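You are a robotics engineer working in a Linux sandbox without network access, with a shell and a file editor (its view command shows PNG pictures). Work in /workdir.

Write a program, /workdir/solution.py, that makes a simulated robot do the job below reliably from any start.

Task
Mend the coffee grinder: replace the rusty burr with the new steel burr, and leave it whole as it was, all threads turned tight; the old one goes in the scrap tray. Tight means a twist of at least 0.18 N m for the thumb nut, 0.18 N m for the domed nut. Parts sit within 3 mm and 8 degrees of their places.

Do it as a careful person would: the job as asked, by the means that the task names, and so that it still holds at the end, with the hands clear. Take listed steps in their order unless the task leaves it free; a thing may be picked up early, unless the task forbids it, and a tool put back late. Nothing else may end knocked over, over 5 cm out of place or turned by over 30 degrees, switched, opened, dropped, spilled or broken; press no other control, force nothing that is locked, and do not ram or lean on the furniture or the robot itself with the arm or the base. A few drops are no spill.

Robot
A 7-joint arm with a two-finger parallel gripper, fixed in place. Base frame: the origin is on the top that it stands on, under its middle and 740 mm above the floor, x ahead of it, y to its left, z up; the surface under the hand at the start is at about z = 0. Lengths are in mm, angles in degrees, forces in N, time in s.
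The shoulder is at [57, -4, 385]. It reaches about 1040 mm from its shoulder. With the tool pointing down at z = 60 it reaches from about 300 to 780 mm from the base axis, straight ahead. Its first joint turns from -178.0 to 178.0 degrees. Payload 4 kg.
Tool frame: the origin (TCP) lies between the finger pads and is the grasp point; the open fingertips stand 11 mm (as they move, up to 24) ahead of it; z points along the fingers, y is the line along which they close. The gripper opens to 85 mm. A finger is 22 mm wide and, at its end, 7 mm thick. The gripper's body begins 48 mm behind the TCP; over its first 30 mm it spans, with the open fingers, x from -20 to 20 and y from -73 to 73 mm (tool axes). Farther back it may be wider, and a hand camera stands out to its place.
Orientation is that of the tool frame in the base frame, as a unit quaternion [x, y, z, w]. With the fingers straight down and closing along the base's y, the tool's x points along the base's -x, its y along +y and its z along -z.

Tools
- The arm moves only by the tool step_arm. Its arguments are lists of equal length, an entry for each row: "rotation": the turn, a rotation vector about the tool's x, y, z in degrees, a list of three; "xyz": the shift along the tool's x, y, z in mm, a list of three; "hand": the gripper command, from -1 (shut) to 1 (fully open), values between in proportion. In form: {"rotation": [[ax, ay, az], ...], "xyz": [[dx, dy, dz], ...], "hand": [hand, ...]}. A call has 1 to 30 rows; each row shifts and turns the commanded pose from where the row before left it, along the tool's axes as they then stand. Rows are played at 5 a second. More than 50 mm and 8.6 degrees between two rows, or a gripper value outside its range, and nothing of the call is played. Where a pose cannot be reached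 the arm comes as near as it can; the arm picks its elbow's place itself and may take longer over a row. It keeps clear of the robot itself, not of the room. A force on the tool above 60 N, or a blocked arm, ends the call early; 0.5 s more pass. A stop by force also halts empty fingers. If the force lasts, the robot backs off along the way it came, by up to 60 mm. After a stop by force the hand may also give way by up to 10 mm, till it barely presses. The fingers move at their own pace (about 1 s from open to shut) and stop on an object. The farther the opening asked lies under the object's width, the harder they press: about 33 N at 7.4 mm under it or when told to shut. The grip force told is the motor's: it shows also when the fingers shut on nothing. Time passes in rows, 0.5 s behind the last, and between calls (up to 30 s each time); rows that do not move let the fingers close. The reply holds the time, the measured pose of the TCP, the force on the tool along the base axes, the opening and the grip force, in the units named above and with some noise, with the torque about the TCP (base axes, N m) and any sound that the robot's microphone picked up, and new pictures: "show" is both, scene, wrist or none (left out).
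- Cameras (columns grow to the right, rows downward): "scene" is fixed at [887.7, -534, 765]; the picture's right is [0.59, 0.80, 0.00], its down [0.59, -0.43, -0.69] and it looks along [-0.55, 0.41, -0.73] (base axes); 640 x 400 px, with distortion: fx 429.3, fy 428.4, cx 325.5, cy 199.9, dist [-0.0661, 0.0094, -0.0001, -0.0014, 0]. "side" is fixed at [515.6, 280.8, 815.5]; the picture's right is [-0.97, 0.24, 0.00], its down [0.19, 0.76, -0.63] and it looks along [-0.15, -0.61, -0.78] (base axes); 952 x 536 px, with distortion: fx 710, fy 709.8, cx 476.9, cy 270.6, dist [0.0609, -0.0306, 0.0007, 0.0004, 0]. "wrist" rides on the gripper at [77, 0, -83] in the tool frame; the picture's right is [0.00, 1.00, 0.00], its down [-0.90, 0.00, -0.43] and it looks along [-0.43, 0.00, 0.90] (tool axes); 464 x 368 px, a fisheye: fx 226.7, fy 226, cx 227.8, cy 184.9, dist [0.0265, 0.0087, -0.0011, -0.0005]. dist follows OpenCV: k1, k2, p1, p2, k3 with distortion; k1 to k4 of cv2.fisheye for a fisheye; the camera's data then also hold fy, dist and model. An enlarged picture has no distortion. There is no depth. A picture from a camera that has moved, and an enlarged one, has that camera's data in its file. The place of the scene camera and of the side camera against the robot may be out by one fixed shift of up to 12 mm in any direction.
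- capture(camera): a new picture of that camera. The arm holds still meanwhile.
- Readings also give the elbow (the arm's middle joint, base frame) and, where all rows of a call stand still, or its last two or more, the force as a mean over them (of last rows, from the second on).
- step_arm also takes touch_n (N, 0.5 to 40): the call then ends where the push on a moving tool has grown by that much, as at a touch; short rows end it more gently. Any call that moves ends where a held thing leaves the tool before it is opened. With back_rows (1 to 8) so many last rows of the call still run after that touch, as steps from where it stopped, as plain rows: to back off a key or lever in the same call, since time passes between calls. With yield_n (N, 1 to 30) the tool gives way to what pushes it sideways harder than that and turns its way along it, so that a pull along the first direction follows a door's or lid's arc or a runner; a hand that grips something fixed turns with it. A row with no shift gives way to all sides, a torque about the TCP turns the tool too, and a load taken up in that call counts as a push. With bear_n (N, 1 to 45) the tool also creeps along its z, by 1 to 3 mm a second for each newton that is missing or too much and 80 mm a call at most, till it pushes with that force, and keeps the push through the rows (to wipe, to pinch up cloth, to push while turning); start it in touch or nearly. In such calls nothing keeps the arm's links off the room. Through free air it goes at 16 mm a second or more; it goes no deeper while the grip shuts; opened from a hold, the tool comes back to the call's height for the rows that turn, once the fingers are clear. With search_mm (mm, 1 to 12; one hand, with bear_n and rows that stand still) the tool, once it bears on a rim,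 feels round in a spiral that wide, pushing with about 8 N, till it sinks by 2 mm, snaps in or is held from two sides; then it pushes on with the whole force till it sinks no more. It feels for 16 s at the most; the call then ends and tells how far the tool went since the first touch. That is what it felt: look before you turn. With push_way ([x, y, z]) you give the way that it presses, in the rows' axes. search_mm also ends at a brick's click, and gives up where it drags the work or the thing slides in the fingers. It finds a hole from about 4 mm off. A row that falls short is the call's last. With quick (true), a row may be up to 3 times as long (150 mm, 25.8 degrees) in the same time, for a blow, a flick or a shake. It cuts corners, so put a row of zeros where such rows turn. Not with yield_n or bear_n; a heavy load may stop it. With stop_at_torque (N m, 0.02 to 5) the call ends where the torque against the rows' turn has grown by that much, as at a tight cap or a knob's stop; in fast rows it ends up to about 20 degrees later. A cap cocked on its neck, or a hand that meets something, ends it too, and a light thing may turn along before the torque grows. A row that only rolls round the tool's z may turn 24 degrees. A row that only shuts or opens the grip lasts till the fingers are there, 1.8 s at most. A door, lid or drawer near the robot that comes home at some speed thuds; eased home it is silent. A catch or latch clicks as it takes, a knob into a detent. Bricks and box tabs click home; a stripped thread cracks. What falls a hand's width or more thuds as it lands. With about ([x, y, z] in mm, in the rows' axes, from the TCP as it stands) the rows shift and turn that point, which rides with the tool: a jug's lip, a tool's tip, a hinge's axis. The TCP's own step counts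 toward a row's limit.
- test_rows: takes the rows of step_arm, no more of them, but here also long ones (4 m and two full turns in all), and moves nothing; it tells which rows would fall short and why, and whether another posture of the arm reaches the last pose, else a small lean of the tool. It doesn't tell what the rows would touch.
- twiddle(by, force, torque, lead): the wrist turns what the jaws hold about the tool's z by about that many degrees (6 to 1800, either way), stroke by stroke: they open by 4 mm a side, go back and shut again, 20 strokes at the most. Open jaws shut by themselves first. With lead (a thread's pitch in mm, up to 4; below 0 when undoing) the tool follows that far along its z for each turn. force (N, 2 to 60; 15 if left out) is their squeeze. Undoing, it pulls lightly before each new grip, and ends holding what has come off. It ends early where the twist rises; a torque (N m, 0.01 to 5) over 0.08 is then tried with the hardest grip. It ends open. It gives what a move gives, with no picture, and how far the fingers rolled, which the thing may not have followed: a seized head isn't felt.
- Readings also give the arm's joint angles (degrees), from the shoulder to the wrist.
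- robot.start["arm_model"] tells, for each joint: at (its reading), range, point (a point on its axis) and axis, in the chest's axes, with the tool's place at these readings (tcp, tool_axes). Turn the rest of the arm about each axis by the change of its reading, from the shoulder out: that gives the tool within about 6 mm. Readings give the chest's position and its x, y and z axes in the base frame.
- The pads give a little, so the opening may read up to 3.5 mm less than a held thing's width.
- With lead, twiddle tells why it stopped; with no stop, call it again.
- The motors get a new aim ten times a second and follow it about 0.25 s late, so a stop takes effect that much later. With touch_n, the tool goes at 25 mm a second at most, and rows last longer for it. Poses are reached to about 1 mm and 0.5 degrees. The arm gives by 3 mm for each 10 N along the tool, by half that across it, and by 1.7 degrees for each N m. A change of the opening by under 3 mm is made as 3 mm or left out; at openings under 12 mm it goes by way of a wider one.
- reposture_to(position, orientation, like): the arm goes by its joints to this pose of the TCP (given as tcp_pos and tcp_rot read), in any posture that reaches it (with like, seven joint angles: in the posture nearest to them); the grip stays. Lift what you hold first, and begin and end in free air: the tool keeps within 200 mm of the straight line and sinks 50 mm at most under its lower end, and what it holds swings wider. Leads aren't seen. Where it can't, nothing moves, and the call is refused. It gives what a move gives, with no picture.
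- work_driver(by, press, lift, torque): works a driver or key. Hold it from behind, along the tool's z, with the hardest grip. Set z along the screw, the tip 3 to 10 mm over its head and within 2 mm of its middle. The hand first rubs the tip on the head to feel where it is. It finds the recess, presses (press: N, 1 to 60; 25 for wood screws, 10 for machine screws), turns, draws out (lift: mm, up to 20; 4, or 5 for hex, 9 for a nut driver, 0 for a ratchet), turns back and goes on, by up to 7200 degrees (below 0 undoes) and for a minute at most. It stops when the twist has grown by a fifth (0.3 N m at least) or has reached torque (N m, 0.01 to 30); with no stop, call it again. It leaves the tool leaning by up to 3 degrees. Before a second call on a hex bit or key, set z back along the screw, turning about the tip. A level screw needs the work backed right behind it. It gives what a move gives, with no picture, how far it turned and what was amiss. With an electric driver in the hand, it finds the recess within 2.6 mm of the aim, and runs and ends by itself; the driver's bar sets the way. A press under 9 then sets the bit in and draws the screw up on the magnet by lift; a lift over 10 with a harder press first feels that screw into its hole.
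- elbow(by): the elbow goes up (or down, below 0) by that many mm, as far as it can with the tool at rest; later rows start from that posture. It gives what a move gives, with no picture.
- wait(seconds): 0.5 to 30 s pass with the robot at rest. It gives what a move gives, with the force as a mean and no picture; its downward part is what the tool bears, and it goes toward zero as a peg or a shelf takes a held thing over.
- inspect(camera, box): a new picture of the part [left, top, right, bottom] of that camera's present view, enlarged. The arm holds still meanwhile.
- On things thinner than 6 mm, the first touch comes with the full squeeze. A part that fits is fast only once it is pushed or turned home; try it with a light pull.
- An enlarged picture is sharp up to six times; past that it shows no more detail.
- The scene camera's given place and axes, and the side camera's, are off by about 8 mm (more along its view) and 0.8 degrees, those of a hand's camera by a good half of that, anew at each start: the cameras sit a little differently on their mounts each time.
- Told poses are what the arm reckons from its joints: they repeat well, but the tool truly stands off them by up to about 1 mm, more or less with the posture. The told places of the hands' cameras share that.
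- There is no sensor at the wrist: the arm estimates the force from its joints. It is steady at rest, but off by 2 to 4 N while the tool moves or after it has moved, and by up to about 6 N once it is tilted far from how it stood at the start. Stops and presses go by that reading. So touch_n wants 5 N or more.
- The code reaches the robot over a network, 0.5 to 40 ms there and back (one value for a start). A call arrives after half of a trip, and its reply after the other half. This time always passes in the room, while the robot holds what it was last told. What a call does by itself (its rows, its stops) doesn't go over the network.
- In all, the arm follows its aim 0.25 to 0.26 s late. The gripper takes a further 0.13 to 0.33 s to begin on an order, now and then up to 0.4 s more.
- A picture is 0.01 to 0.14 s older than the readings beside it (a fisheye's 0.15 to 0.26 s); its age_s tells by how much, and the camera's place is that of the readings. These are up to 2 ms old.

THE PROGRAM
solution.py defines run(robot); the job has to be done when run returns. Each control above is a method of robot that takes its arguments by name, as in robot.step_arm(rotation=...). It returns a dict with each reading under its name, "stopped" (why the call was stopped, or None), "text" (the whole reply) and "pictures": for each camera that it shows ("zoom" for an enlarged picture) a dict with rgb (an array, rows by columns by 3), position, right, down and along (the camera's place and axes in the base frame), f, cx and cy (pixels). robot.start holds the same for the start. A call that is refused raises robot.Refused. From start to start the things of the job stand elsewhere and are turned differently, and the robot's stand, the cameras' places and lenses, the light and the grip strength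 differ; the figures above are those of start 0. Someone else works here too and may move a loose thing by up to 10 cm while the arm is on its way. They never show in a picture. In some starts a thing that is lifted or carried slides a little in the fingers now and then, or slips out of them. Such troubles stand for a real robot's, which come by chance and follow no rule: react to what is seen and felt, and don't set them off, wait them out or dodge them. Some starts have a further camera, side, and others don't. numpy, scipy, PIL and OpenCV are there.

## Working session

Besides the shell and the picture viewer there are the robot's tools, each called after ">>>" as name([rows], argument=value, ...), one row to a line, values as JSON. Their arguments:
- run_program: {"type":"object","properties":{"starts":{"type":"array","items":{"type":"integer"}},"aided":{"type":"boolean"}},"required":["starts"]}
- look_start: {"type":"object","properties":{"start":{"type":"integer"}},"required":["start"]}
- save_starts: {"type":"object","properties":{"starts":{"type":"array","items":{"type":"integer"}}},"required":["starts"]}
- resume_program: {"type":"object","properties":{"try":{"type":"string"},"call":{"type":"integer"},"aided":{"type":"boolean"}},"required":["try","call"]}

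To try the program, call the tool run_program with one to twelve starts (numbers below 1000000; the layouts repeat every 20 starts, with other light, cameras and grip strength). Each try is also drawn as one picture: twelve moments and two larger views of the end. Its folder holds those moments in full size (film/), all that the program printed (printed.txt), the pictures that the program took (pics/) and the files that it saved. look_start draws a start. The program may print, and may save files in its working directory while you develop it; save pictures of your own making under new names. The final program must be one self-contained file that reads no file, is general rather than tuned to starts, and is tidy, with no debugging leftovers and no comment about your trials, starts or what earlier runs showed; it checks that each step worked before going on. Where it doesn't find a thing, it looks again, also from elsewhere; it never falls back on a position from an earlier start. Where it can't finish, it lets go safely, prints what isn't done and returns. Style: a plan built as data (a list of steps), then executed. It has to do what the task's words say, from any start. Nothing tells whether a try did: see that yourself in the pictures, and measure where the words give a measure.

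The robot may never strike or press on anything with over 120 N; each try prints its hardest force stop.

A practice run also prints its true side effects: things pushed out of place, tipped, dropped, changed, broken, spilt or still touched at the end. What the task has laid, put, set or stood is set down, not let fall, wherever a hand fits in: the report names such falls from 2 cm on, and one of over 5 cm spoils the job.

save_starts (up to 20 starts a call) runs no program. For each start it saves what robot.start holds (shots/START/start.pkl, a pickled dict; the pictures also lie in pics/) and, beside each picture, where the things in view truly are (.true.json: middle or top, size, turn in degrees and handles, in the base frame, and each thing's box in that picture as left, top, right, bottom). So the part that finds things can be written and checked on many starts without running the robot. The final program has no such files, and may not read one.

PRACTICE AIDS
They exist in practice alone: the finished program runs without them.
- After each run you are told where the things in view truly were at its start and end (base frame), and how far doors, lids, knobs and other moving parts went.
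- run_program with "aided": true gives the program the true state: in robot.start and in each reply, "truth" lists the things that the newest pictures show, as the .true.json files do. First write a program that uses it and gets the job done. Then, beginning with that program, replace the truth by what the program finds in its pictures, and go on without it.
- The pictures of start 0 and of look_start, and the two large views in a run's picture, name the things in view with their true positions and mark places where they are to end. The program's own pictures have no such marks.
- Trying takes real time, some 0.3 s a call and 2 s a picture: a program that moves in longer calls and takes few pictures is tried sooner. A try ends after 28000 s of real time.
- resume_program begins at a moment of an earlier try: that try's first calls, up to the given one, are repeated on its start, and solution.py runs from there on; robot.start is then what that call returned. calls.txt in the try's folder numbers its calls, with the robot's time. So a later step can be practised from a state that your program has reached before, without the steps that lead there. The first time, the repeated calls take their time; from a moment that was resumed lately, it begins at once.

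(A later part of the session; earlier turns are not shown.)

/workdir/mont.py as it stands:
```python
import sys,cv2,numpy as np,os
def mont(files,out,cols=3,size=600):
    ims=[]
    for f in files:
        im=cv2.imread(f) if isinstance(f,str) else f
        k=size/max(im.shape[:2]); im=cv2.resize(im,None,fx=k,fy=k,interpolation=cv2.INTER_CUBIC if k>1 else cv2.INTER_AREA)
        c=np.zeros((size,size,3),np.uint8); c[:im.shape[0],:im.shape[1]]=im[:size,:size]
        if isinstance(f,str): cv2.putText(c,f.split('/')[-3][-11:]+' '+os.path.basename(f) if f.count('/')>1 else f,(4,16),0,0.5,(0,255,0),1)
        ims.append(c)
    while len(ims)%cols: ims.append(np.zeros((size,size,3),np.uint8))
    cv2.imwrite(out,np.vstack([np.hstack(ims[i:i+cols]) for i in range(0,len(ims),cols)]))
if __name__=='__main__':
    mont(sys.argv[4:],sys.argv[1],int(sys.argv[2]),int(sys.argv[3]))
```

View /workdir/v/a.png

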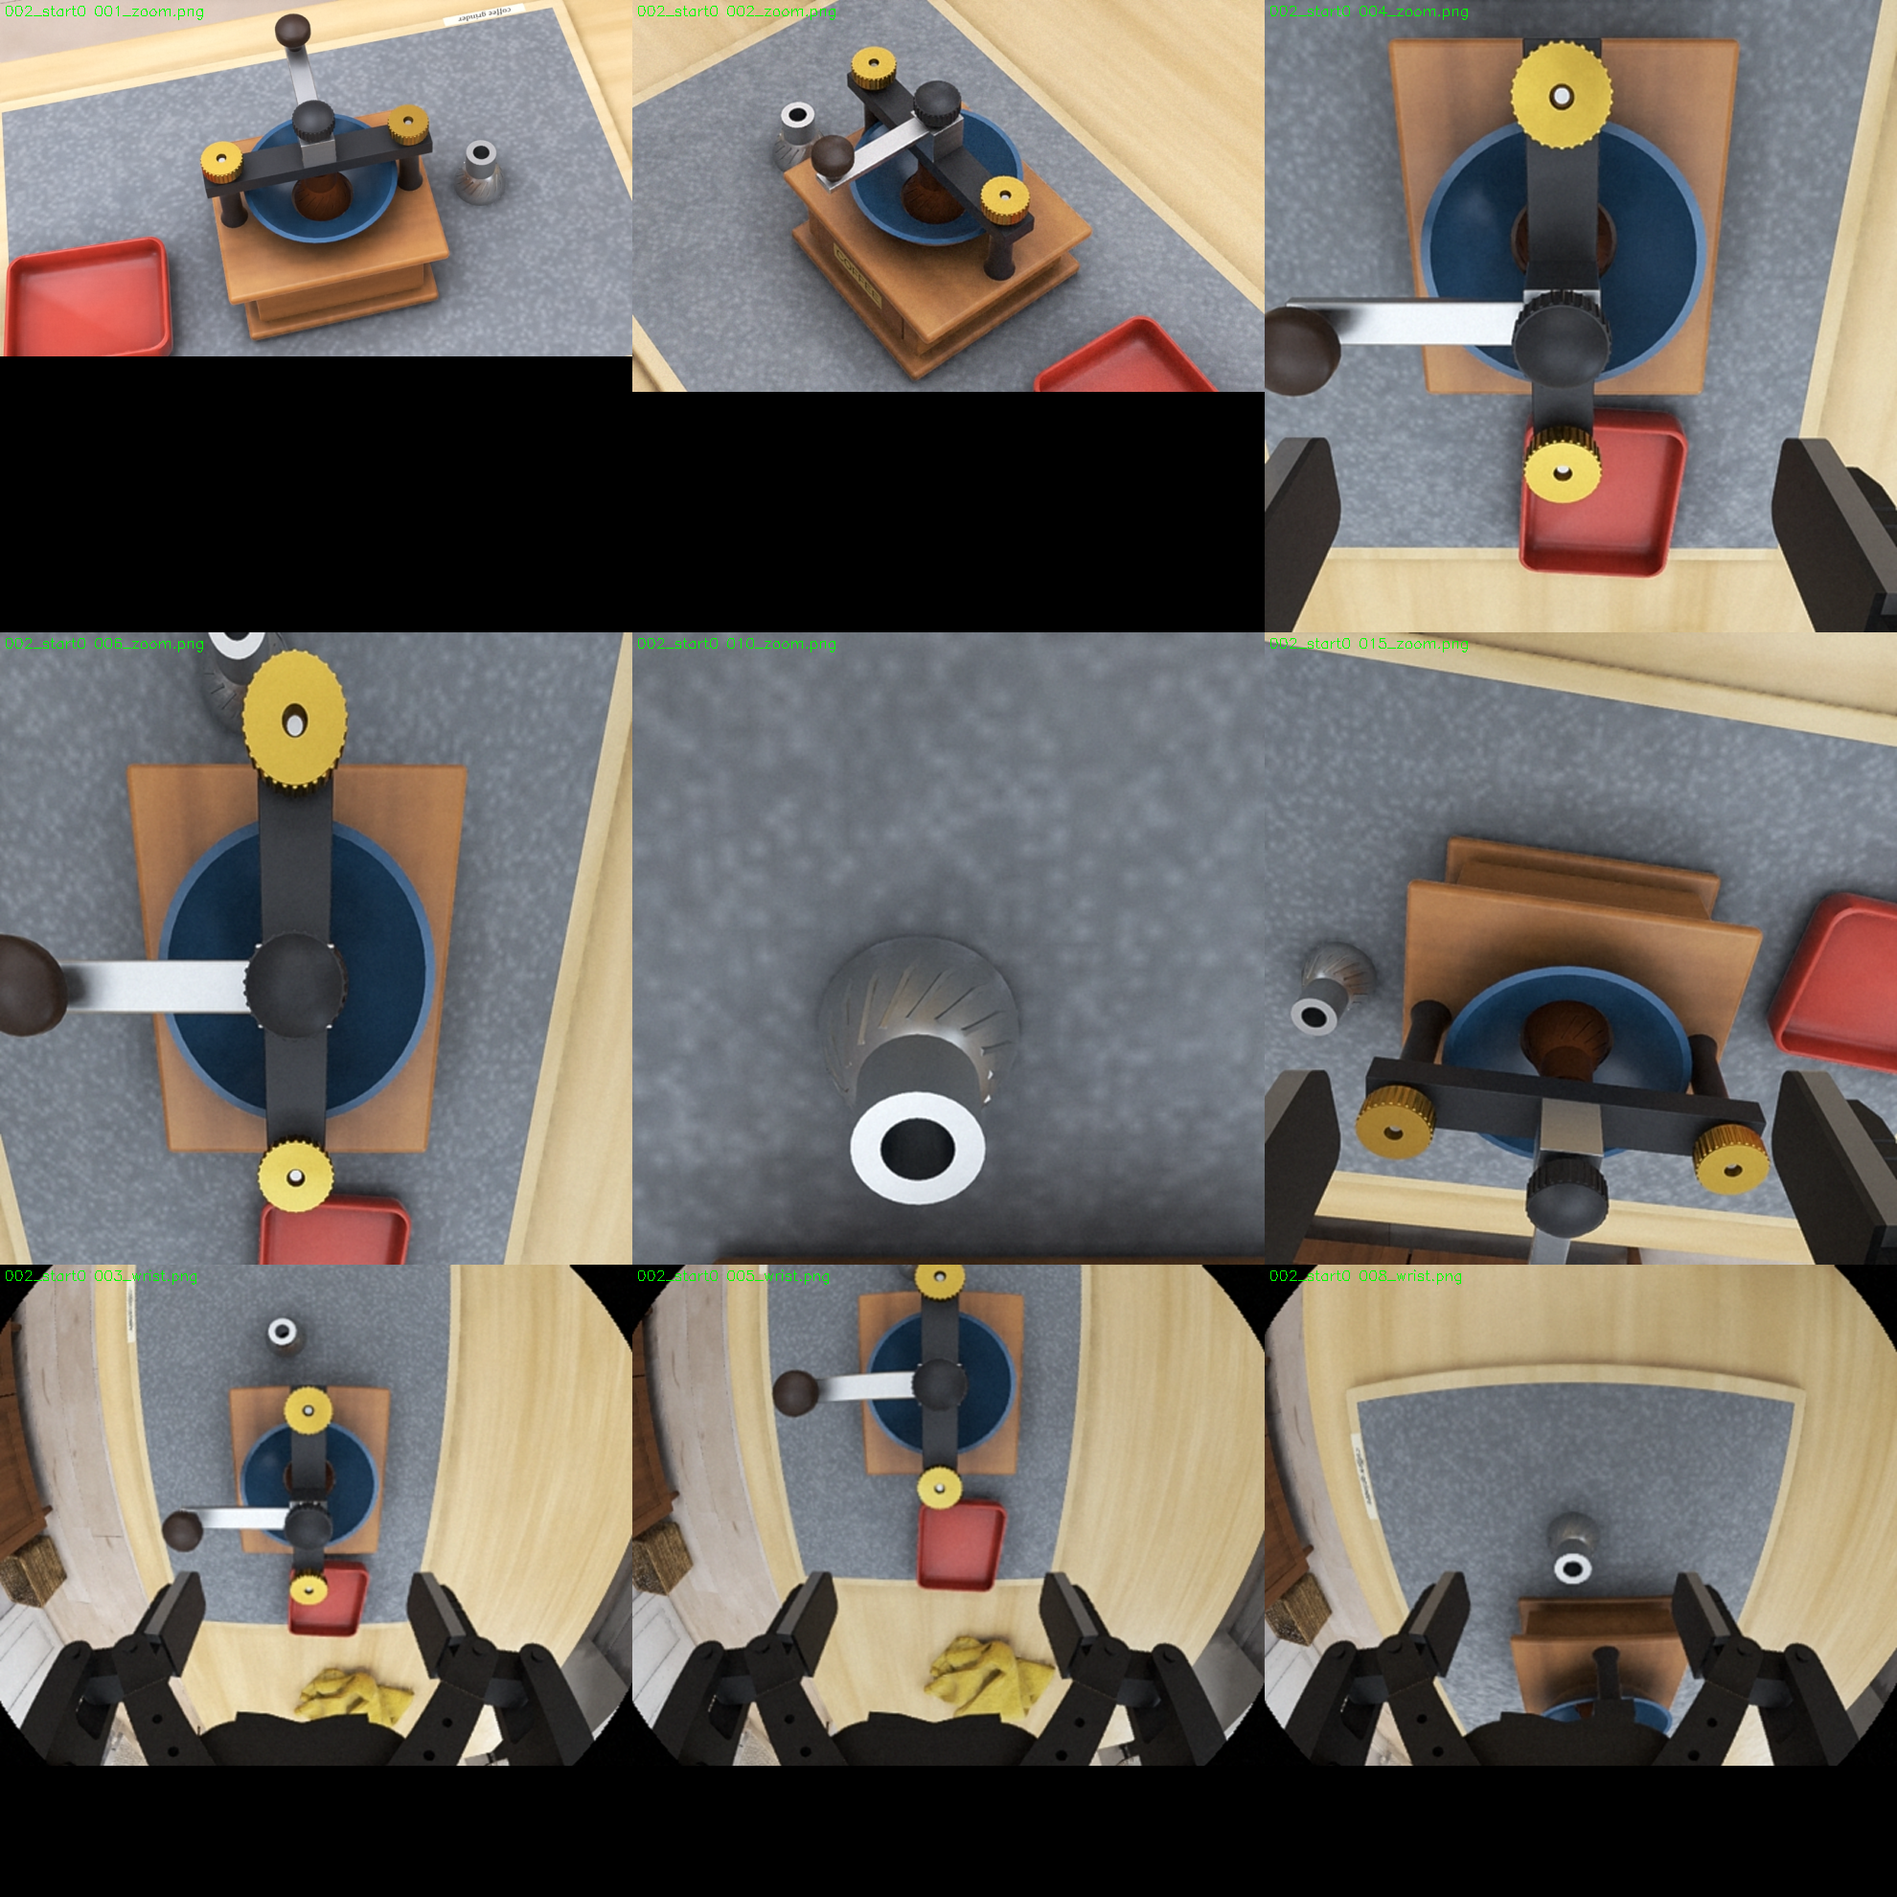

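```bash
cd /workdir; mkdir -p dev; cat > dev/lib.py <<'E'
import numpy as np
from scipy.spatial.transform import Rotation as Rot

def down(yaw, tilt=0):
    return Rot.from_euler('z', yaw, degrees=True)*Rot.from_quat([0,1,0,0])*Rot.from_euler('y',tilt,degrees=True)
def H(mm): return float(np.clip(mm/85*2-1,-1,1))
def brief(r):
    R=Rot.from_quat(r['tcp_rot']); e=(R*Rot.from_quat([0,1,0,0]).inv()).as_euler('xyz',degrees=True)
    extra=[l for l in r['text'].split('\n') if l.split(':')[0] not in ('time_s','tcp_pos','tcp_rot','contact_force','torque','opening','gripper_force','joint angles','elbow','chest position','chest axes')]
    return f"t={r['time_s']} p={r['tcp_pos']} e={e.round(2).tolist()} F={r['contact_force']} T={r['torque']} o={r['opening']} g={r['gripper_force']} q={r['joint angles']} stop={r['stopped']} {extra}"
class Arm:
    def __init__(s, robot):
        s.robot=robot; s.r=robot.start; s.sync(); s.hand=1 if s.r['gripper_force']<3 and s.r['opening']>80 else (H(s.r['opening']) if s.r['gripper_force']<3 else -1)
    def sync(s):
        s.p=np.array(s.r['tcp_pos'],float); s.R=Rot.from_quat(s.r['tcp_rot'])
    def call(s,name,**kw):
        r=getattr(s.robot,name)(**kw)
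        if 'tcp_pos' in r:
            s.r=r
            print(name,{k:v for k,v in kw.items() if k not in('rotation','xyz','hand')},brief(r))
        return r
    def go(s,p=None,R=None,hand=None,step=45,still=0,**kw):
        R=s.R if R is None else R
        p=s.p if p is None else p
        if hand is not None: s.hand=hand
        p=np.array(p,float)
        rv=(s.R.inv()*R).as_rotvec()
        n=int(max(1,np.ceil(np.linalg.norm(p-s.p)/step),np.ceil(np.degrees(np.linalg.norm(rv))/8)))
        rot=[];xyz=[]
        for i in range(n):
            Ri=s.R*Rot.from_rotvec(rv*i/n)
            xyz.append(Ri.inv().apply((p-s.p)/n).tolist()); rot.append(np.degrees(rv/n).tolist())
        rot+=[[0,0,0]]*still; xyz+=[[0,0,0]]*still
        print('go',p.round(1),end=' ')
        for i in range(0,len(rot),30):
            s.call('step_arm',rotation=rot[i:i+30],xyz=xyz[i:i+30],hand=[s.hand]*len(rot[i:i+30]),**kw)
        s.p=p;s.R=R
        if s.r['stopped'] or 'bear_n' in kw: s.sync()
        return s.r
    def up(s,dz,**kw): return s.go(s.p+[0,0,dz],**kw)
    def zoom(s,half=60,c=(228,250)):
        return s.robot.inspect(camera='wrist',box=[c[0]-half,c[1]-half,c[0]+half,c[1]+half])
    def truth(s,*names):
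        r=s.robot.capture(camera='side')
        for t in r['truth']:
            if any(n in t['name'] for n in names): print('   T',t['name'],t.get('centre'),t.get('yaw'),t.get('tilt'),t.get('foot_top_z'))
E
cat > dev/e1.py <<'E'
def run(robot):
    a=Arm(robot)
    G=np.array([480,-195,0.])
    a.go(G+[0,0,260],down(90))
    a.call('wait',seconds=0.5); a.call('wait',seconds=1); a.call('wait',seconds=2)
    a.go(G+[0,-130,200],down(170))
    a.go(G+[0,-130,200],down(180),still=3)
    a.call('wait',seconds=1)
    a.go(G+[100,-130,200],down(180),still=3)
    for o in (85,60,40,26,20,12,0):
        a.go(G+[100,-130,42],down(180),hand=H(o),still=4)
        a.zoom(100,(228,260))
        a.go(G+[100,-130,10],step=2,touch_n=6)
        a.call('wait',seconds=0.5)
        a.up(10,still=2)
    a.go(G+[100,-130,230],down(180),hand=H(45))
    a.go(G+[0,0,230],still=2)
    a.go(G+[0,0,175],still=2)
    a.zoom()
    a.go(hand=-1,still=5)
    a.zoom()
    a.call('twiddle',by=-360,force=30,lead=-1.5)
    a.truth('domed')
    a.call('twiddle',by=-360,force=30,lead=-1.5)
    a.truth('domed')
E
cat dev/lib.py dev/e1.py > solution.py
```

```text
(no output)
```

>>> run_program(starts=[0], aided=true)

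```text
start 0: the program ran to its end; ended at 139 s after 53 calls; force stops 0; side effects: none; picture: runs/003_start0/film.png
truly, at the start (base frame, mm): new steel burr middle [359.0, -217.0, 30.0], turned 147.0 degrees; bridge bar middle [480.0, -195.0, 119.0], turned 0.0 degrees; grinder crank middle [480.0, -232.0, 150.0], turned 0.0 degrees; thumb nut middle [418.0, -195.0, 132.0], turned 0.0 degrees; thumb nut middle [542.0, -195.0, 132.0], turned 0.0 degrees; domed nut middle [480.0, -195.0, 160.0], turned 0.0 degrees; rusty burr middle [480.0, -195.0, 90.0], turned 0.0 degrees; mend scrap top [652.0, -175.0, 13.0], turned -4.0 degrees; blue coffee grinder middle [480.0, -195.0, 85.0], turned 0.0 degrees; grey project board middle [480.0, -215.0, 5.0], turned 0.0 degrees
truly, at the end (base frame, mm): new steel burr middle [359.0, -217.0, 30.0], turned 147.0 degrees; bridge bar middle [480.0, -195.0, 119.0], turned 0.0 degrees; grinder crank middle [480.0, -232.0, 150.0], turned 0.0 degrees; thumb nut middle [418.0, -195.0, 132.0], turned 0.0 degrees; thumb nut middle [542.0, -195.0, 132.0], turned 0.0 degrees; domed nut middle [480.0, -195.0, 162.0], turned 0.0 degrees; rusty burr middle [480.0, -195.0, 90.0], turned 0.0 degrees; mend scrap top [652.0, -175.0, 13.0], turned -4.0 degrees; blue coffee grinder middle [480.0, -195.0, 85.0], turned 0.0 degrees; grey project board middle [480.0, -215.0, 5.0], turned 0.0 degrees; scrap tray middle [652.0, -175.0, 21.0], turned -4.0 degrees
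he tool changed by as much as was asked; the commanded pose now lies on the row's line, as far along as the tool got"]
wait {'seconds': 0.5} t=57.3 p=[579.8, -324.8, 32.4] e=[0.11, 0.0, 179.77] F=[-0.4, 1.9, 0.9] T=[-0.18, -0.15, 0.09] o=0.0 g=24.3 q=[-41.7, 68.1, -21.0, 66.9, 26.2, 49.5, 15.7] stop=None ['mean force: [-0.44, 1.9, 1.0]']
go [ 579.8 -324.7   42.4] step_arm {} t=58.4 p=[580.4, -325.1, 42.3] e=[0.23, 0.0, 179.77] F=[1.1, 1.5, 0.4] T=[-0.11, 0.1, -0.13] o=0.0 g=24.6 q=[-41.8, 67.2, -21.2, 66.9, 25.9, 50.3, 15.9] stop=None ['mean force: [0.75, 1.27, 0.44]', "joints allow a turn about the tool's z of: [240.0, -180.0]"]
go [ 580. -325.  230.] step_arm {} t=60.0 p=[580.2, -325.2, 230.5] e=[-0.23, -0.0, 179.89] F=[1.2, 0.8, 0.3] T=[-0.08, 0.13, -0.06] o=44.9 g=0.1 q=[-42.7, 52.5, -24.3, 60.9, 20.0, 70.5, 20.3] stop=None ["joints allow a turn about the tool's z of: [230.0, -170.0]"]
go [ 480. -195.  230.] step_arm {} t=61.8 p=[479.1, -196.0, 230.1] e=[-0.23, -0.11, 179.89] F=[0.7, 1.0, 1.2] T=[-0.11, 0.04, 0.0] o=44.9 g=0.1 q=[-42.8, 35.1, -26.9, 97.3, 18.9, 52.4, 8.3] stop=None ['mean force: [0.07, 1.43, 0.86]', "joints allow a turn about the tool's z of: [260.0, -200.0]"]
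go [ 480. -195.  175.] step_arm {} t=63.1 p=[480.0, -196.0, 175.4] e=[-0.34, -0.11, 179.89] F=[1.2, 1.7, 0.2] T=[-0.18, 0.05, 0.03] o=44.9 g=0.1 q=[-41.7, 40.4, -25.3, 100.2, 22.9, 44.7, 5.0] stop=None ['mean force: [1.28, 1.22, -0.08]', "joints allow a turn about the tool's z of: [250.0, -210.0]"]
go [ 480. -195.  175.] step_arm {} t=65.4 p=[480.2, -194.2, 175.7] e=[-0.46, -0.11, -179.66] F=[0.0, 4.2, 0.4] T=[-0.09, -0.11, -0.06] o=24.8 g=32.8 q=[-41.7, 40.4, -25.6, 100.3, 22.9, 44.8, 5.4] stop=None ['mean force: [0.17, 3.55, 0.93]', "joints allow a turn about the tool's z of: [250.0, -210.0]"]
twiddle {'by': -360, 'force': 30, 'lead': -1.5} t=101.1 p=[479.3, -194.0, 176.8] e=[-0.12, 0.34, -0.46] F=[1.5, 0.6, 0.3] T=[0.01, 0.12, 0.08] o=37.9 g=0.0 q=[-59.5, 54.1, -60.6, 99.7, 54.1, 61.0, 158.7] stop=None ['mean force: [1.43, 0.59, 0.2]', 'fingers rolled: -360.0', 'strokes: 4']
   T domed nut [480.0, -195.0, 161.0] 0.0 0 [151.0, 171.0]
twiddle {'by': -360, 'force': 30, 'lead': -1.5} t=139.4 p=[480.3, -193.9, 178.2] e=[-0.12, 0.23, -0.57] F=[0.3, 0.6, 0.5] T=[-0.05, 0.01, -0.01] o=37.9 g=0.1 q=[-57.5, 51.2, -55.6, 99.6, 49.7, 57.7, 162.0] stop=None ['mean force: [0.32, 0.68, 0.29]', 'fingers rolled: -360.0', 'strokes: 3']
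   T domed nut [480.0, -195.0, 162.0] 0.0 0 [152.0, 172.0]
```

```bash
cd /workdir; cut -c1-420 runs/003_start0/printed.txt | head -44; python3 mont.py v/a.png 3 600 runs/003_start0/pics/*_zoom.png
```

```text
go [ 480. -195.  260.] step_arm {} t=3.0 p=[479.4, -194.8, 259.6] e=[0.0, 0.32, 90.32] F=[1.0, 1.6, -0.2] T=[-0.22, 0.07, -0.01] o=85.2 g=0.0 q=[-29.8, 29.7, -7.3, 96.0, 4.9, 54.5, -69.2] stop=None ["joints allow a turn about the tool's z of: [170.0, -300.0]"]
wait {'seconds': 0.5} t=4.0 p=[479.3, -195.0, 259.9] e=[0.0, 0.32, 90.08] F=[1.0, 1.5, -0.5] T=[-0.21, 0.06, -0.01] o=85.2 g=0.1 q=[-29.9, 29.6, -7.3, 96.0, 4.8, 54.5, -69.2] stop=None ['mean force: [0.97, 1.54, -0.5]']
wait {'seconds': 1} t=5.5 p=[479.3, -195.0, 259.8] e=[0.0, 0.32, 90.08] F=[1.0, 1.5, -0.5] T=[-0.22, 0.07, -0.01] o=85.2 g=0.1 q=[-29.9, 29.6, -7.3, 96.0, 4.8, 54.5, -69.2] stop=None ['mean force: [0.96, 1.55, -0.5]']
wait {'seconds': 2} t=8.0 p=[479.3, -195.0, 259.8] e=[0.0, 0.32, 90.08] F=[1.0, 1.6, -0.5] T=[-0.22, 0.07, -0.02] o=85.2 g=0.0 q=[-29.9, 29.6, -7.3, 96.0, 4.8, 54.5, -69.2] stop=None ['mean force: [0.96, 1.55, -0.5]']
go [ 480. -325.  200.] step_arm {} t=10.9 p=[479.8, -325.7, 199.4] e=[0.33, 0.14, 170.13] F=[-0.1, 0.3, 3.0] T=[-0.05, 0.04, -0.02] o=85.2 g=0.1 q=[-52.6, 44.8, -25.7, 84.8, 22.1, 55.3, 10.8] stop=None ["joints allow a turn about the tool's z of: [250.0, -190.0]"]
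go [ 480. -325.  200.] step_arm {} t=12.4 p=[480.3, -325.2, 199.7] e=[0.34, 0.12, 179.77] F=[2.1, 1.5, 0.8] T=[-0.15, 0.26, 0.02] o=85.2 g=0.0 q=[-53.7, 45.2, -28.0, 84.8, 24.0, 55.7, 19.0] stop=None ['mean force: [1.91, 1.44, 0.73]', "joints allow a turn about the tool's z of: [260.0, -180.0]"]
wait {'seconds': 1} t=13.9 p=[480.3, -325.2, 199.8] e=[0.34, 0.12, 179.77] F=[2.0, 1.4, 0.8] T=[-0.16, 0.24, 0.03] o=85.2 g=0.0 q=[-53.7, 45.2, -28.0, 84.8, 24.0, 55.7, 19.0] stop=None ['mean force: [2.03, 1.45, 0.75]']
go [ 580. -325.  200.] step_arm {} t=15.6 p=[579.8, -325.4, 199.3] e=[0.11, -0.23, 179.89] F=[-0.3, 1.6, 0.2] T=[-0.25, -0.06, 0.03] o=85.2 g=0.1 q=[-44.3, 55.0, -27.8, 63.2, 24.6, 67.3, 17.2] stop=None ['mean force: [0.28, 1.39, -0.31]', "joints allow a turn about the tool's z of: [230.0, -170.0]"]
go [ 580. -325.   42.] step_arm {} t=17.7 p=[579.6, -325.0, 42.0] e=[0.11, -0.11, 179.89] F=[-0.9, 1.2, 2.4] T=[-0.23, -0.29, -0.02] o=85.2 g=0.1 q=[-42.4, 67.5, -22.6, 66.8, 27.5, 50.8, 15.0] stop=None ['mean force: [-0.74, 1.16, 1.62]', "joints allow a turn about the tool's z of: [240.0, -180.0]"]
go [ 580. -325.   10.] step_arm {'touch_n': 6} t=21.1 p=[579.7, -325.3, 19.5] e=[0.0, -0.23, 179.89] F=[0.6, 1.9, 2.7] T=[-0.08, 0.01, 0.05] o=85.2 g=0.2 q=[-42.2, 69.7, -22.1, 66.2, 27.9, 49.2, 15.0] stop=stopped in row 14: the force on the tool changed by as much as was asked; the commanded pose now lies on the row's line, as far along as the tool got ["joints allow a turn about the tool's z of: [240.0, -180.0]", "
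wait {'seconds': 0.5} t=22.1 p=[579.7, -325.6, 19.5] e=[0.0, -0.23, 179.89] F=[0.5, 1.7, 2.1] T=[-0.13, 0.01, 0.03] o=85.2 g=0.4 q=[-42.2, 69.7, -22.1, 66.2, 27.9, 49.2, 14.9] stop=None ['mean force: [0.55, 1.68, 2.27]']
go [ 579.7 -325.3   29.5] step_arm {} t=23.3 p=[579.3, -325.3, 28.9] e=[0.11, -0.11, 179.89] F=[-0.2, 1.4, 0.2] T=[-0.17, -0.07, 0.05] o=85.2 g=0.0 q=[-42.3, 68.7, -22.2, 66.6, 27.7, 49.8, 15.0] stop=None ['mean force: [-0.1, 1.29, 0.27]', "joints allow a turn about the tool's z of: [240.0, -180.0]"]
go [ 580. -325.   42.] step_arm {} t=24.8 p=[580.2, -325.4, 42.4] e=[0.23, -0.0, -179.66] F=[-0.3, 1.2, -0.4] T=[-0.08, -0.14, -0.09] o=60.4 g=0.1 q=[-42.4, 67.4, -22.5, 66.9, 27.4, 50.6, 15.5] stop=None ['mean force: [-0.19, 1.17, -0.25]', "joints allow a turn about the tool's z of: [240.0, -180.0]"]
go [ 580. -325.   10.] step_arm {'touch_n': 6} t=27.3 p=[579.5, -325.3, 27.6] e=[0.11, -0.0, -179.54] F=[-1.5, 1.7, 2.2] T=[-0.09, -0.26, 0.02] o=60.4 g=0.4 q=[-42.2, 68.8, -22.1, 66.7, 27.6, 49.4, 15.5] stop=stopped in row 10: the force on the tool changed by as much as was asked; the commanded pose now lies on the row's line, as far along as the tool got ["joints allow a turn about the tool's z of: [240.0, -180.0]"
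wait {'seconds': 0.5} t=28.3 p=[579.5, -325.5, 27.6] e=[0.11, -0.0, -179.66] F=[-1.5, 1.6, 1.8] T=[-0.11, -0.27, 0.04] o=60.4 g=0.3 q=[-42.2, 68.8, -22.0, 66.8, 27.6, 49.4, 15.4] stop=None ['mean force: [-1.42, 1.72, 1.94]']
go [ 579.5 -325.3   37.6] step_arm {} t=29.4 p=[579.7, -325.2, 37.5] e=[0.23, -0.0, -179.66] F=[-0.3, 0.6, 0.1] T=[-0.04, -0.11, 0.03] o=60.4 g=0.0 q=[-42.3, 67.8, -22.2, 67.0, 27.3, 50.1, 15.6] stop=None ['mean force: [-0.38, 0.51, 0.43]', "joints allow a turn about the tool's z of: [240.0, -180.0]"]
go [ 580. -325.   42.] step_arm {} t=30.9 p=[580.6, -324.4, 41.8] e=[0.11, 0.0, 179.77] F=[0.3, 0.8, 0.7] T=[-0.03, -0.05, -0.05] o=40.4 g=0.0 q=[-42.2, 67.4, -22.2, 66.9, 27.0, 50.5, 15.2] stop=None ['mean force: [0.34, 0.75, 0.56]', "joints allow a turn about the tool's z of: [240.0, -180.0]"]
go [ 580. -325.   10.] step_arm {'touch_n': 6} t=33.2 p=[580.3, -324.7, 31.0] e=[0.11, 0.0, 179.89] F=[0.6, 0.2, 2.6] T=[0.08, 0.15, 0.07] o=40.4 g=0.5 q=[-42.1, 68.4, -21.8, 66.7, 27.1, 49.7, 15.3] stop=stopped in row 9: the force on the tool changed by as much as was asked; the commanded pose now lies on the row's line, as far along as the tool got ["joints allow a turn about the tool's z of: [240.0, -180.0]", "sto
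wait {'seconds': 0.5} t=34.2 p=[580.4, -324.8, 31.0] e=[0.11, 0.0, 179.77] F=[0.9, 0.1, 2.0] T=[0.06, 0.14, 0.04] o=40.4 g=0.1 q=[-42.0, 68.4, -21.8, 66.7, 27.1, 49.7, 15.2] stop=None ['mean force: [0.91, 0.13, 2.09]']
go [ 580.3 -324.7   41. ] step_arm {} t=35.3 p=[580.3, -324.6, 40.8] e=[0.23, 0.0, 179.77] F=[-1.0, 0.6, 1.3] T=[0.04, -0.27, 0.01] o=40.4 g=0.0 q=[-42.1, 67.4, -22.0, 67.0, 26.8, 50.3, 15.3] stop=None ['mean force: [-0.99, 0.47, 1.26]', "joints allow a turn about the tool's z of: [240.0, -180.0]"]
go [ 580. -325.   42.] step_arm {} t=36.9 p=[580.1, -325.2, 42.2] e=[-0.23, 0.34, 179.77] F=[-1.0, 0.4, 1.2] T=[-0.04, -0.22, 0.02] o=26.4 g=0.0 q=[-42.6, 67.3, -22.3, 67.0, 26.6, 50.3, 15.7] stop=None ['mean force: [-1.0, 0.46, 1.18]', "joints allow a turn about the tool's z of: [240.0, -180.0]"]
go [ 580. -325.   10.] step_arm {'touch_n': 6} t=39.1 p=[579.6, -325.2, 32.7] e=[-0.23, 0.23, 179.77] F=[-1.6, 1.8, 1.6] T=[-0.18, -0.22, -0.03] o=26.4 g=0.2 q=[-42.4, 68.2, -21.9, 66.9, 26.6, 49.5, 15.7] stop=stopped in row 8: the force on the tool changed by as much as was asked; the commanded pose now lies on the row's line, as far along as the tool got ["joints allow a turn about the tool's z of: [240.0, -180.0]"
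wait {'seconds': 0.5} t=40.1 p=[579.7, -325.4, 32.7] e=[-0.23, 0.34, 179.77] F=[-1.4, 1.4, 0.9] T=[-0.18, -0.22, -0.04] o=26.4 g=0.0 q=[-42.4, 68.2, -21.9, 66.9, 26.7, 49.5, 15.7] stop=None ['mean force: [-1.42, 1.47, 1.04]']
go [ 579.6 -325.2   42.7] step_arm {} t=41.2 p=[580.3, -325.6, 42.5] e=[-0.23, 0.34, 179.77] F=[-0.1, 1.9, -0.7] T=[-0.29, -0.1, -0.03] o=26.4 g=0.1 q=[-42.5, 67.3, -22.1, 67.0, 26.3, 50.3, 15.9] stop=None ['mean force: [-0.31, 2.0, -0.52]', "joints allow a turn about the tool's z of: [240.0, -180.0]"]
go [ 580. -325.   42.] step_arm {} t=42.7 p=[580.4, -325.1, 41.5] e=[0.11, 0.0, 179.77] F=[-1.1, 1.7, -0.7] T=[-0.3, -0.21, 0.01] o=20.4 g=0.0 q=[-42.0, 67.3, -21.8, 66.9, 26.5, 50.4, 15.5] stop=None ['mean force: [-0.89, 1.71, -0.7]', "joints allow a turn about the tool's z of: [240.0, -180.0]"]
go [ 580. -325.   10.] step_arm {'touch_n': 6} t=44.8 p=[580.3, -325.0, 32.7] e=[0.11, 0.0, 179.77] F=[0.4, 1.3, 1.2] T=[-0.11, 0.04, 0.06] o=20.4 g=0.4 q=[-41.9, 68.2, -21.5, 66.7, 26.6, 49.7, 15.5] stop=stopped in row 8: the force on the tool changed by as much as was asked; the commanded pose now lies on the row's line, as far along as the tool got ["joints allow a turn about the tool's z of: [240.0, -180.0]", "st
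wait {'seconds': 0.5} t=45.8 p=[580.4, -325.2, 32.8] e=[0.11, 0.0, 179.77] F=[0.6, 1.0, 0.7] T=[-0.11, 0.03, 0.05] o=20.4 g=0.1 q=[-41.9, 68.2, -21.4, 66.7, 26.6, 49.7, 15.5] stop=None ['mean force: [0.63, 1.07, 0.77]']
go [ 580.3 -325.    42.7] step_arm {} t=46.9 p=[579.9, -325.0, 43.0] e=[0.11, 0.0, 179.77] F=[0.7, 0.5, 0.8] T=[-0.05, -0.04, 0.04] o=20.4 g=0.0 q=[-42.0, 67.1, -21.6, 67.0, 26.3, 50.4, 15.6] stop=None ['mean force: [0.5, 0.71, 1.01]', "joints allow a turn about the tool's z of: [240.0, -180.0]"]
go [ 580. -325.   42.] step_arm {} t=48.4 p=[580.1, -325.0, 41.9] e=[0.11, -0.0, -179.66] F=[0.3, 1.1, 0.9] T=[-0.11, -0.1, 0.05] o=12.4 g=0.0 q=[-42.0, 67.2, -21.7, 67.0, 26.4, 50.3, 16.0] stop=None ['mean force: [0.31, 1.09, 0.93]', "joints allow a turn about the tool's z of: [240.0, -180.0]"]
go [ 580. -325.   10.] step_arm {'touch_n': 6} t=50.5 p=[580.0, -325.0, 32.8] e=[0.11, -0.0, -179.66] F=[0.8, 1.9, 1.1] T=[-0.19, 0.14, -0.04] o=12.4 g=0.2 q=[-41.9, 68.1, -21.4, 66.8, 26.5, 49.6, 16.1] stop=stopped in row 8: the force on the tool changed by as much as was asked; the commanded pose now lies on the row's line, as far along as the tool got ["joints allow a turn about the tool's z of: [240.0, -180.0]", 
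wait {'seconds': 0.5} t=51.5 p=[580.1, -325.1, 32.8] e=[0.11, -0.0, -179.66] F=[0.7, 1.9, 1.0] T=[-0.2, 0.13, -0.03] o=12.4 g=0.1 q=[-41.9, 68.1, -21.4, 66.8, 26.5, 49.6, 16.0] stop=None ['mean force: [0.72, 1.92, 1.06]']
go [ 580.  -325.    42.8] step_arm {} t=52.6 p=[579.8, -324.6, 42.6] e=[0.23, -0.0, -179.66] F=[-0.4, 1.4, 0.5] T=[-0.09, -0.05, -0.05] o=12.4 g=0.2 q=[-42.0, 67.1, -21.5, 67.1, 26.2, 50.3, 16.1] stop=None ['mean force: [-0.34, 1.27, 0.54]', "joints allow a turn about the tool's z of: [240.0, -180.0]"]
go [ 580. -325.   42.] step_arm {} t=54.1 p=[579.9, -324.7, 42.6] e=[0.23, 0.0, 179.77] F=[-0.4, 1.2, 0.5] T=[-0.13, 0.0, -0.09] o=0.0 g=24.2 q=[-41.9, 67.1, -21.4, 67.1, 26.1, 50.3, 15.7] stop=None ['mean force: [-0.29, 1.17, 0.56]', "joints allow a turn about the tool's z of: [240.0, -180.0]"]
go [ 580. -325.   10.] step_arm {'touch_n': 6} t=56.3 p=[579.8, -324.7, 32.4] e=[0.11, 0.0, 179.77] F=[-0.7, 2.0, 1.6] T=[-0.17, -0.13, 0.08] o=0.0 g=24.5 q=[-41.7, 68.1, -21.1, 66.9, 26.2, 49.5, 15.7] stop=stopped in row 8: the force on the tool changed by as much as was asked; the commanded pose now lies on the row's line, as far along as the tool got ["joints allow a turn about the tool's z of: [240.0, -180.0]", "
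wait {'seconds': 0.5} t=57.3 p=[579.8, -324.8, 32.4] e=[0.11, 0.0, 179.77] F=[-0.4, 1.9, 0.9] T=[-0.18, -0.15, 0.09] o=0.0 g=24.3 q=[-41.7, 68.1, -21.0, 66.9, 26.2, 49.5, 15.7] stop=None ['mean force: [-0.44, 1.9, 1.0]']
go [ 579.8 -324.7   42.4] step_arm {} t=58.4 p=[580.4, -325.1, 42.3] e=[0.23, 0.0, 179.77] F=[1.1, 1.5, 0.4] T=[-0.11, 0.1, -0.13] o=0.0 g=24.6 q=[-41.8, 67.2, -21.2, 66.9, 25.9, 50.3, 15.9] stop=None ['mean force: [0.75, 1.27, 0.44]', "joints allow a turn about the tool's z of: [240.0, -180.0]"]
go [ 580. -325.  230.] step_arm {} t=60.0 p=[580.2, -325.2, 230.5] e=[-0.23, -0.0, 179.89] F=[1.2, 0.8, 0.3] T=[-0.08, 0.13, -0.06] o=44.9 g=0.1 q=[-42.7, 52.5, -24.3, 60.9, 20.0, 70.5, 20.3] stop=None ["joints allow a turn about the tool's z of: [230.0, -170.0]"]
go [ 480. -195.  230.] step_arm {} t=61.8 p=[479.1, -196.0, 230.1] e=[-0.23, -0.11, 179.89] F=[0.7, 1.0, 1.2] T=[-0.11, 0.04, 0.0] o=44.9 g=0.1 q=[-42.8, 35.1, -26.9, 97.3, 18.9, 52.4, 8.3] stop=None ['mean force: [0.07, 1.43, 0.86]', "joints allow a turn about the tool's z of: [260.0, -200.0]"]
go [ 480. -195.  175.] step_arm {} t=63.1 p=[480.0, -196.0, 175.4] e=[-0.34, -0.11, 179.89] F=[1.2, 1.7, 0.2] T=[-0.18, 0.05, 0.03] o=44.9 g=0.1 q=[-41.7, 40.4, -25.3, 100.2, 22.9, 44.7, 5.0] stop=None ['mean force: [1.28, 1.22, -0.08]', "joints allow a turn about the tool's z of: [250.0, -210.0]"]
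go [ 480. -195.  175.] step_arm {} t=65.4 p=[480.2, -194.2, 175.7] e=[-0.46, -0.11, -179.66] F=[0.0, 4.2, 0.4] T=[-0.09, -0.11, -0.06] o=24.8 g=32.8 q=[-41.7, 40.4, -25.6, 100.3, 22.9, 44.8, 5.4] stop=None ['mean force: [0.17, 3.55, 0.93]', "joints allow a turn about the tool's z of: [250.0, -210.0]"]
twiddle {'by': -360, 'force': 30, 'lead': -1.5} t=101.1 p=[479.3, -194.0, 176.8] e=[-0.12, 0.34, -0.46] F=[1.5, 0.6, 0.3] T=[0.01, 0.12, 0.08] o=37.9 g=0.0 q=[-59.5, 54.1, -60.6, 99.7, 54.1, 61.0, 158.7] stop=None ['mean force: [1.43, 0.59, 0.2]', 'fingers rolled: -360.0', 'strokes: 4']
   T domed nut [480.0, -195.0, 161.0] 0.0 0 [151.0, 171.0]
twiddle {'by': -360, 'force': 30, 'lead': -1.5} t=139.4 p=[480.3, -193.9, 178.2] e=[-0.12, 0.23, -0.57] F=[0.3, 0.6, 0.5] T=[-0.05, 0.01, -0.01] o=37.9 g=0.1 q=[-57.5, 51.2, -55.6, 99.6, 49.7, 57.7, 162.0] stop=None ['mean force: [0.32, 0.68, 0.29]', 'fingers rolled: -360.0', 'strokes: 3']
   T domed nut [480.0, -195.0, 162.0] 0.0 0 [152.0, 172.0]
```

View /workdir/v/a.png

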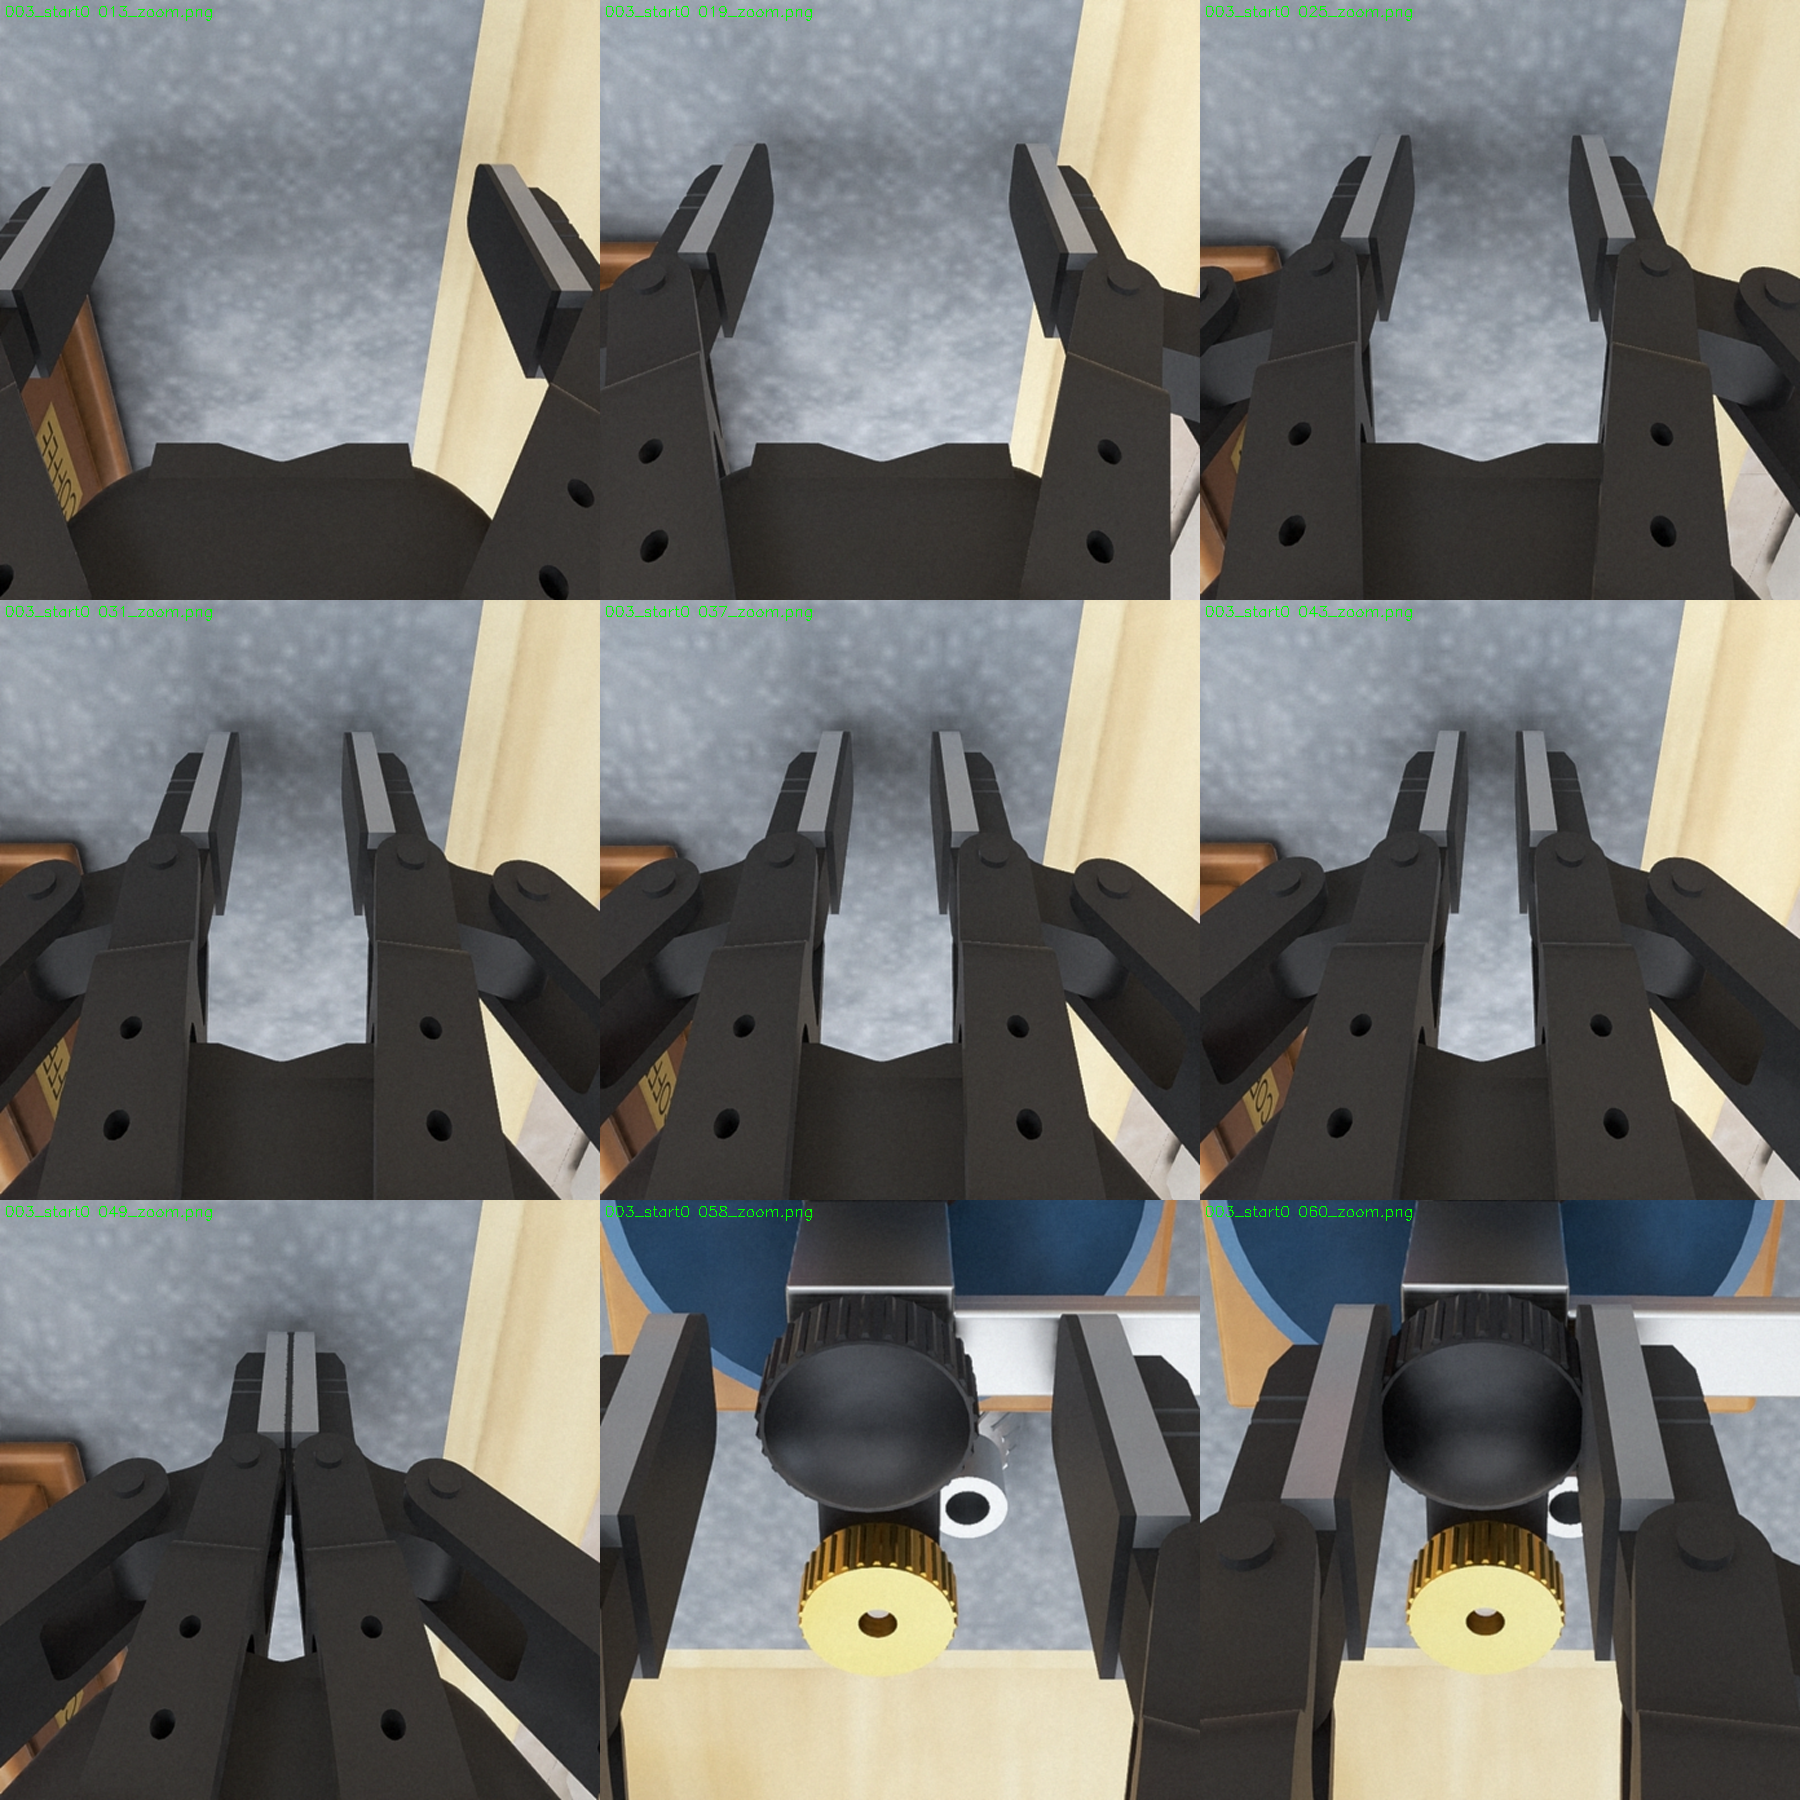

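```bash
cd /workdir; python3 - <<'E'
s=open('dev/lib.py').read()
s=s.replace("""not in ('time_s',""","""not in ("joints allow a turn about the tool's z of",'mean force','time_s',""")
s=s.replace(""" q={r['joint angles']} stop={r['stopped']} {extra}""",""" q3,7={r['joint angles'][2]},{r['joint angles'][6]} {extra}""")
open('dev/lib.py','w').write(s)
E
cat > dev/e2.py <<'E'
def run(robot):
    a=Arm(robot)
    G=np.array([480,-195,0.])
    def W(x,y,z): return G+[x,y,z]
    for i in range(4):
        r=a.call('twiddle',by=-1800,force=30,lead=-1.0)
        print({k:v for k,v in r.items() if k not in('pictures','text','truth')})
        a.truth('domed')
        if r['gripper_force']>5: break
    a.sync(); a.hand=-1
    a.zoom()
    a.up(25,step=5)
    a.zoom()
    a.go(a.p,down(90));a.go(a.p,down(180))
    a.go(W(60,-130,210))
    a.go(W(60,-130,45))
    a.go(W(60,-130,20),step=2,touch_n=6)
    a.go(hand=H(45),still=3)
    a.go(W(60,-130,230))
    a.truth('domed')
    a.go(W(-77,0,200),still=2)
    a.zoom(50,(228,84))
    a.go(W(0,0,200),still=2)
    a.zoom(50,(228,215))
E
cat dev/lib.py dev/e2.py > solution.py
```

```text
(no output)
```

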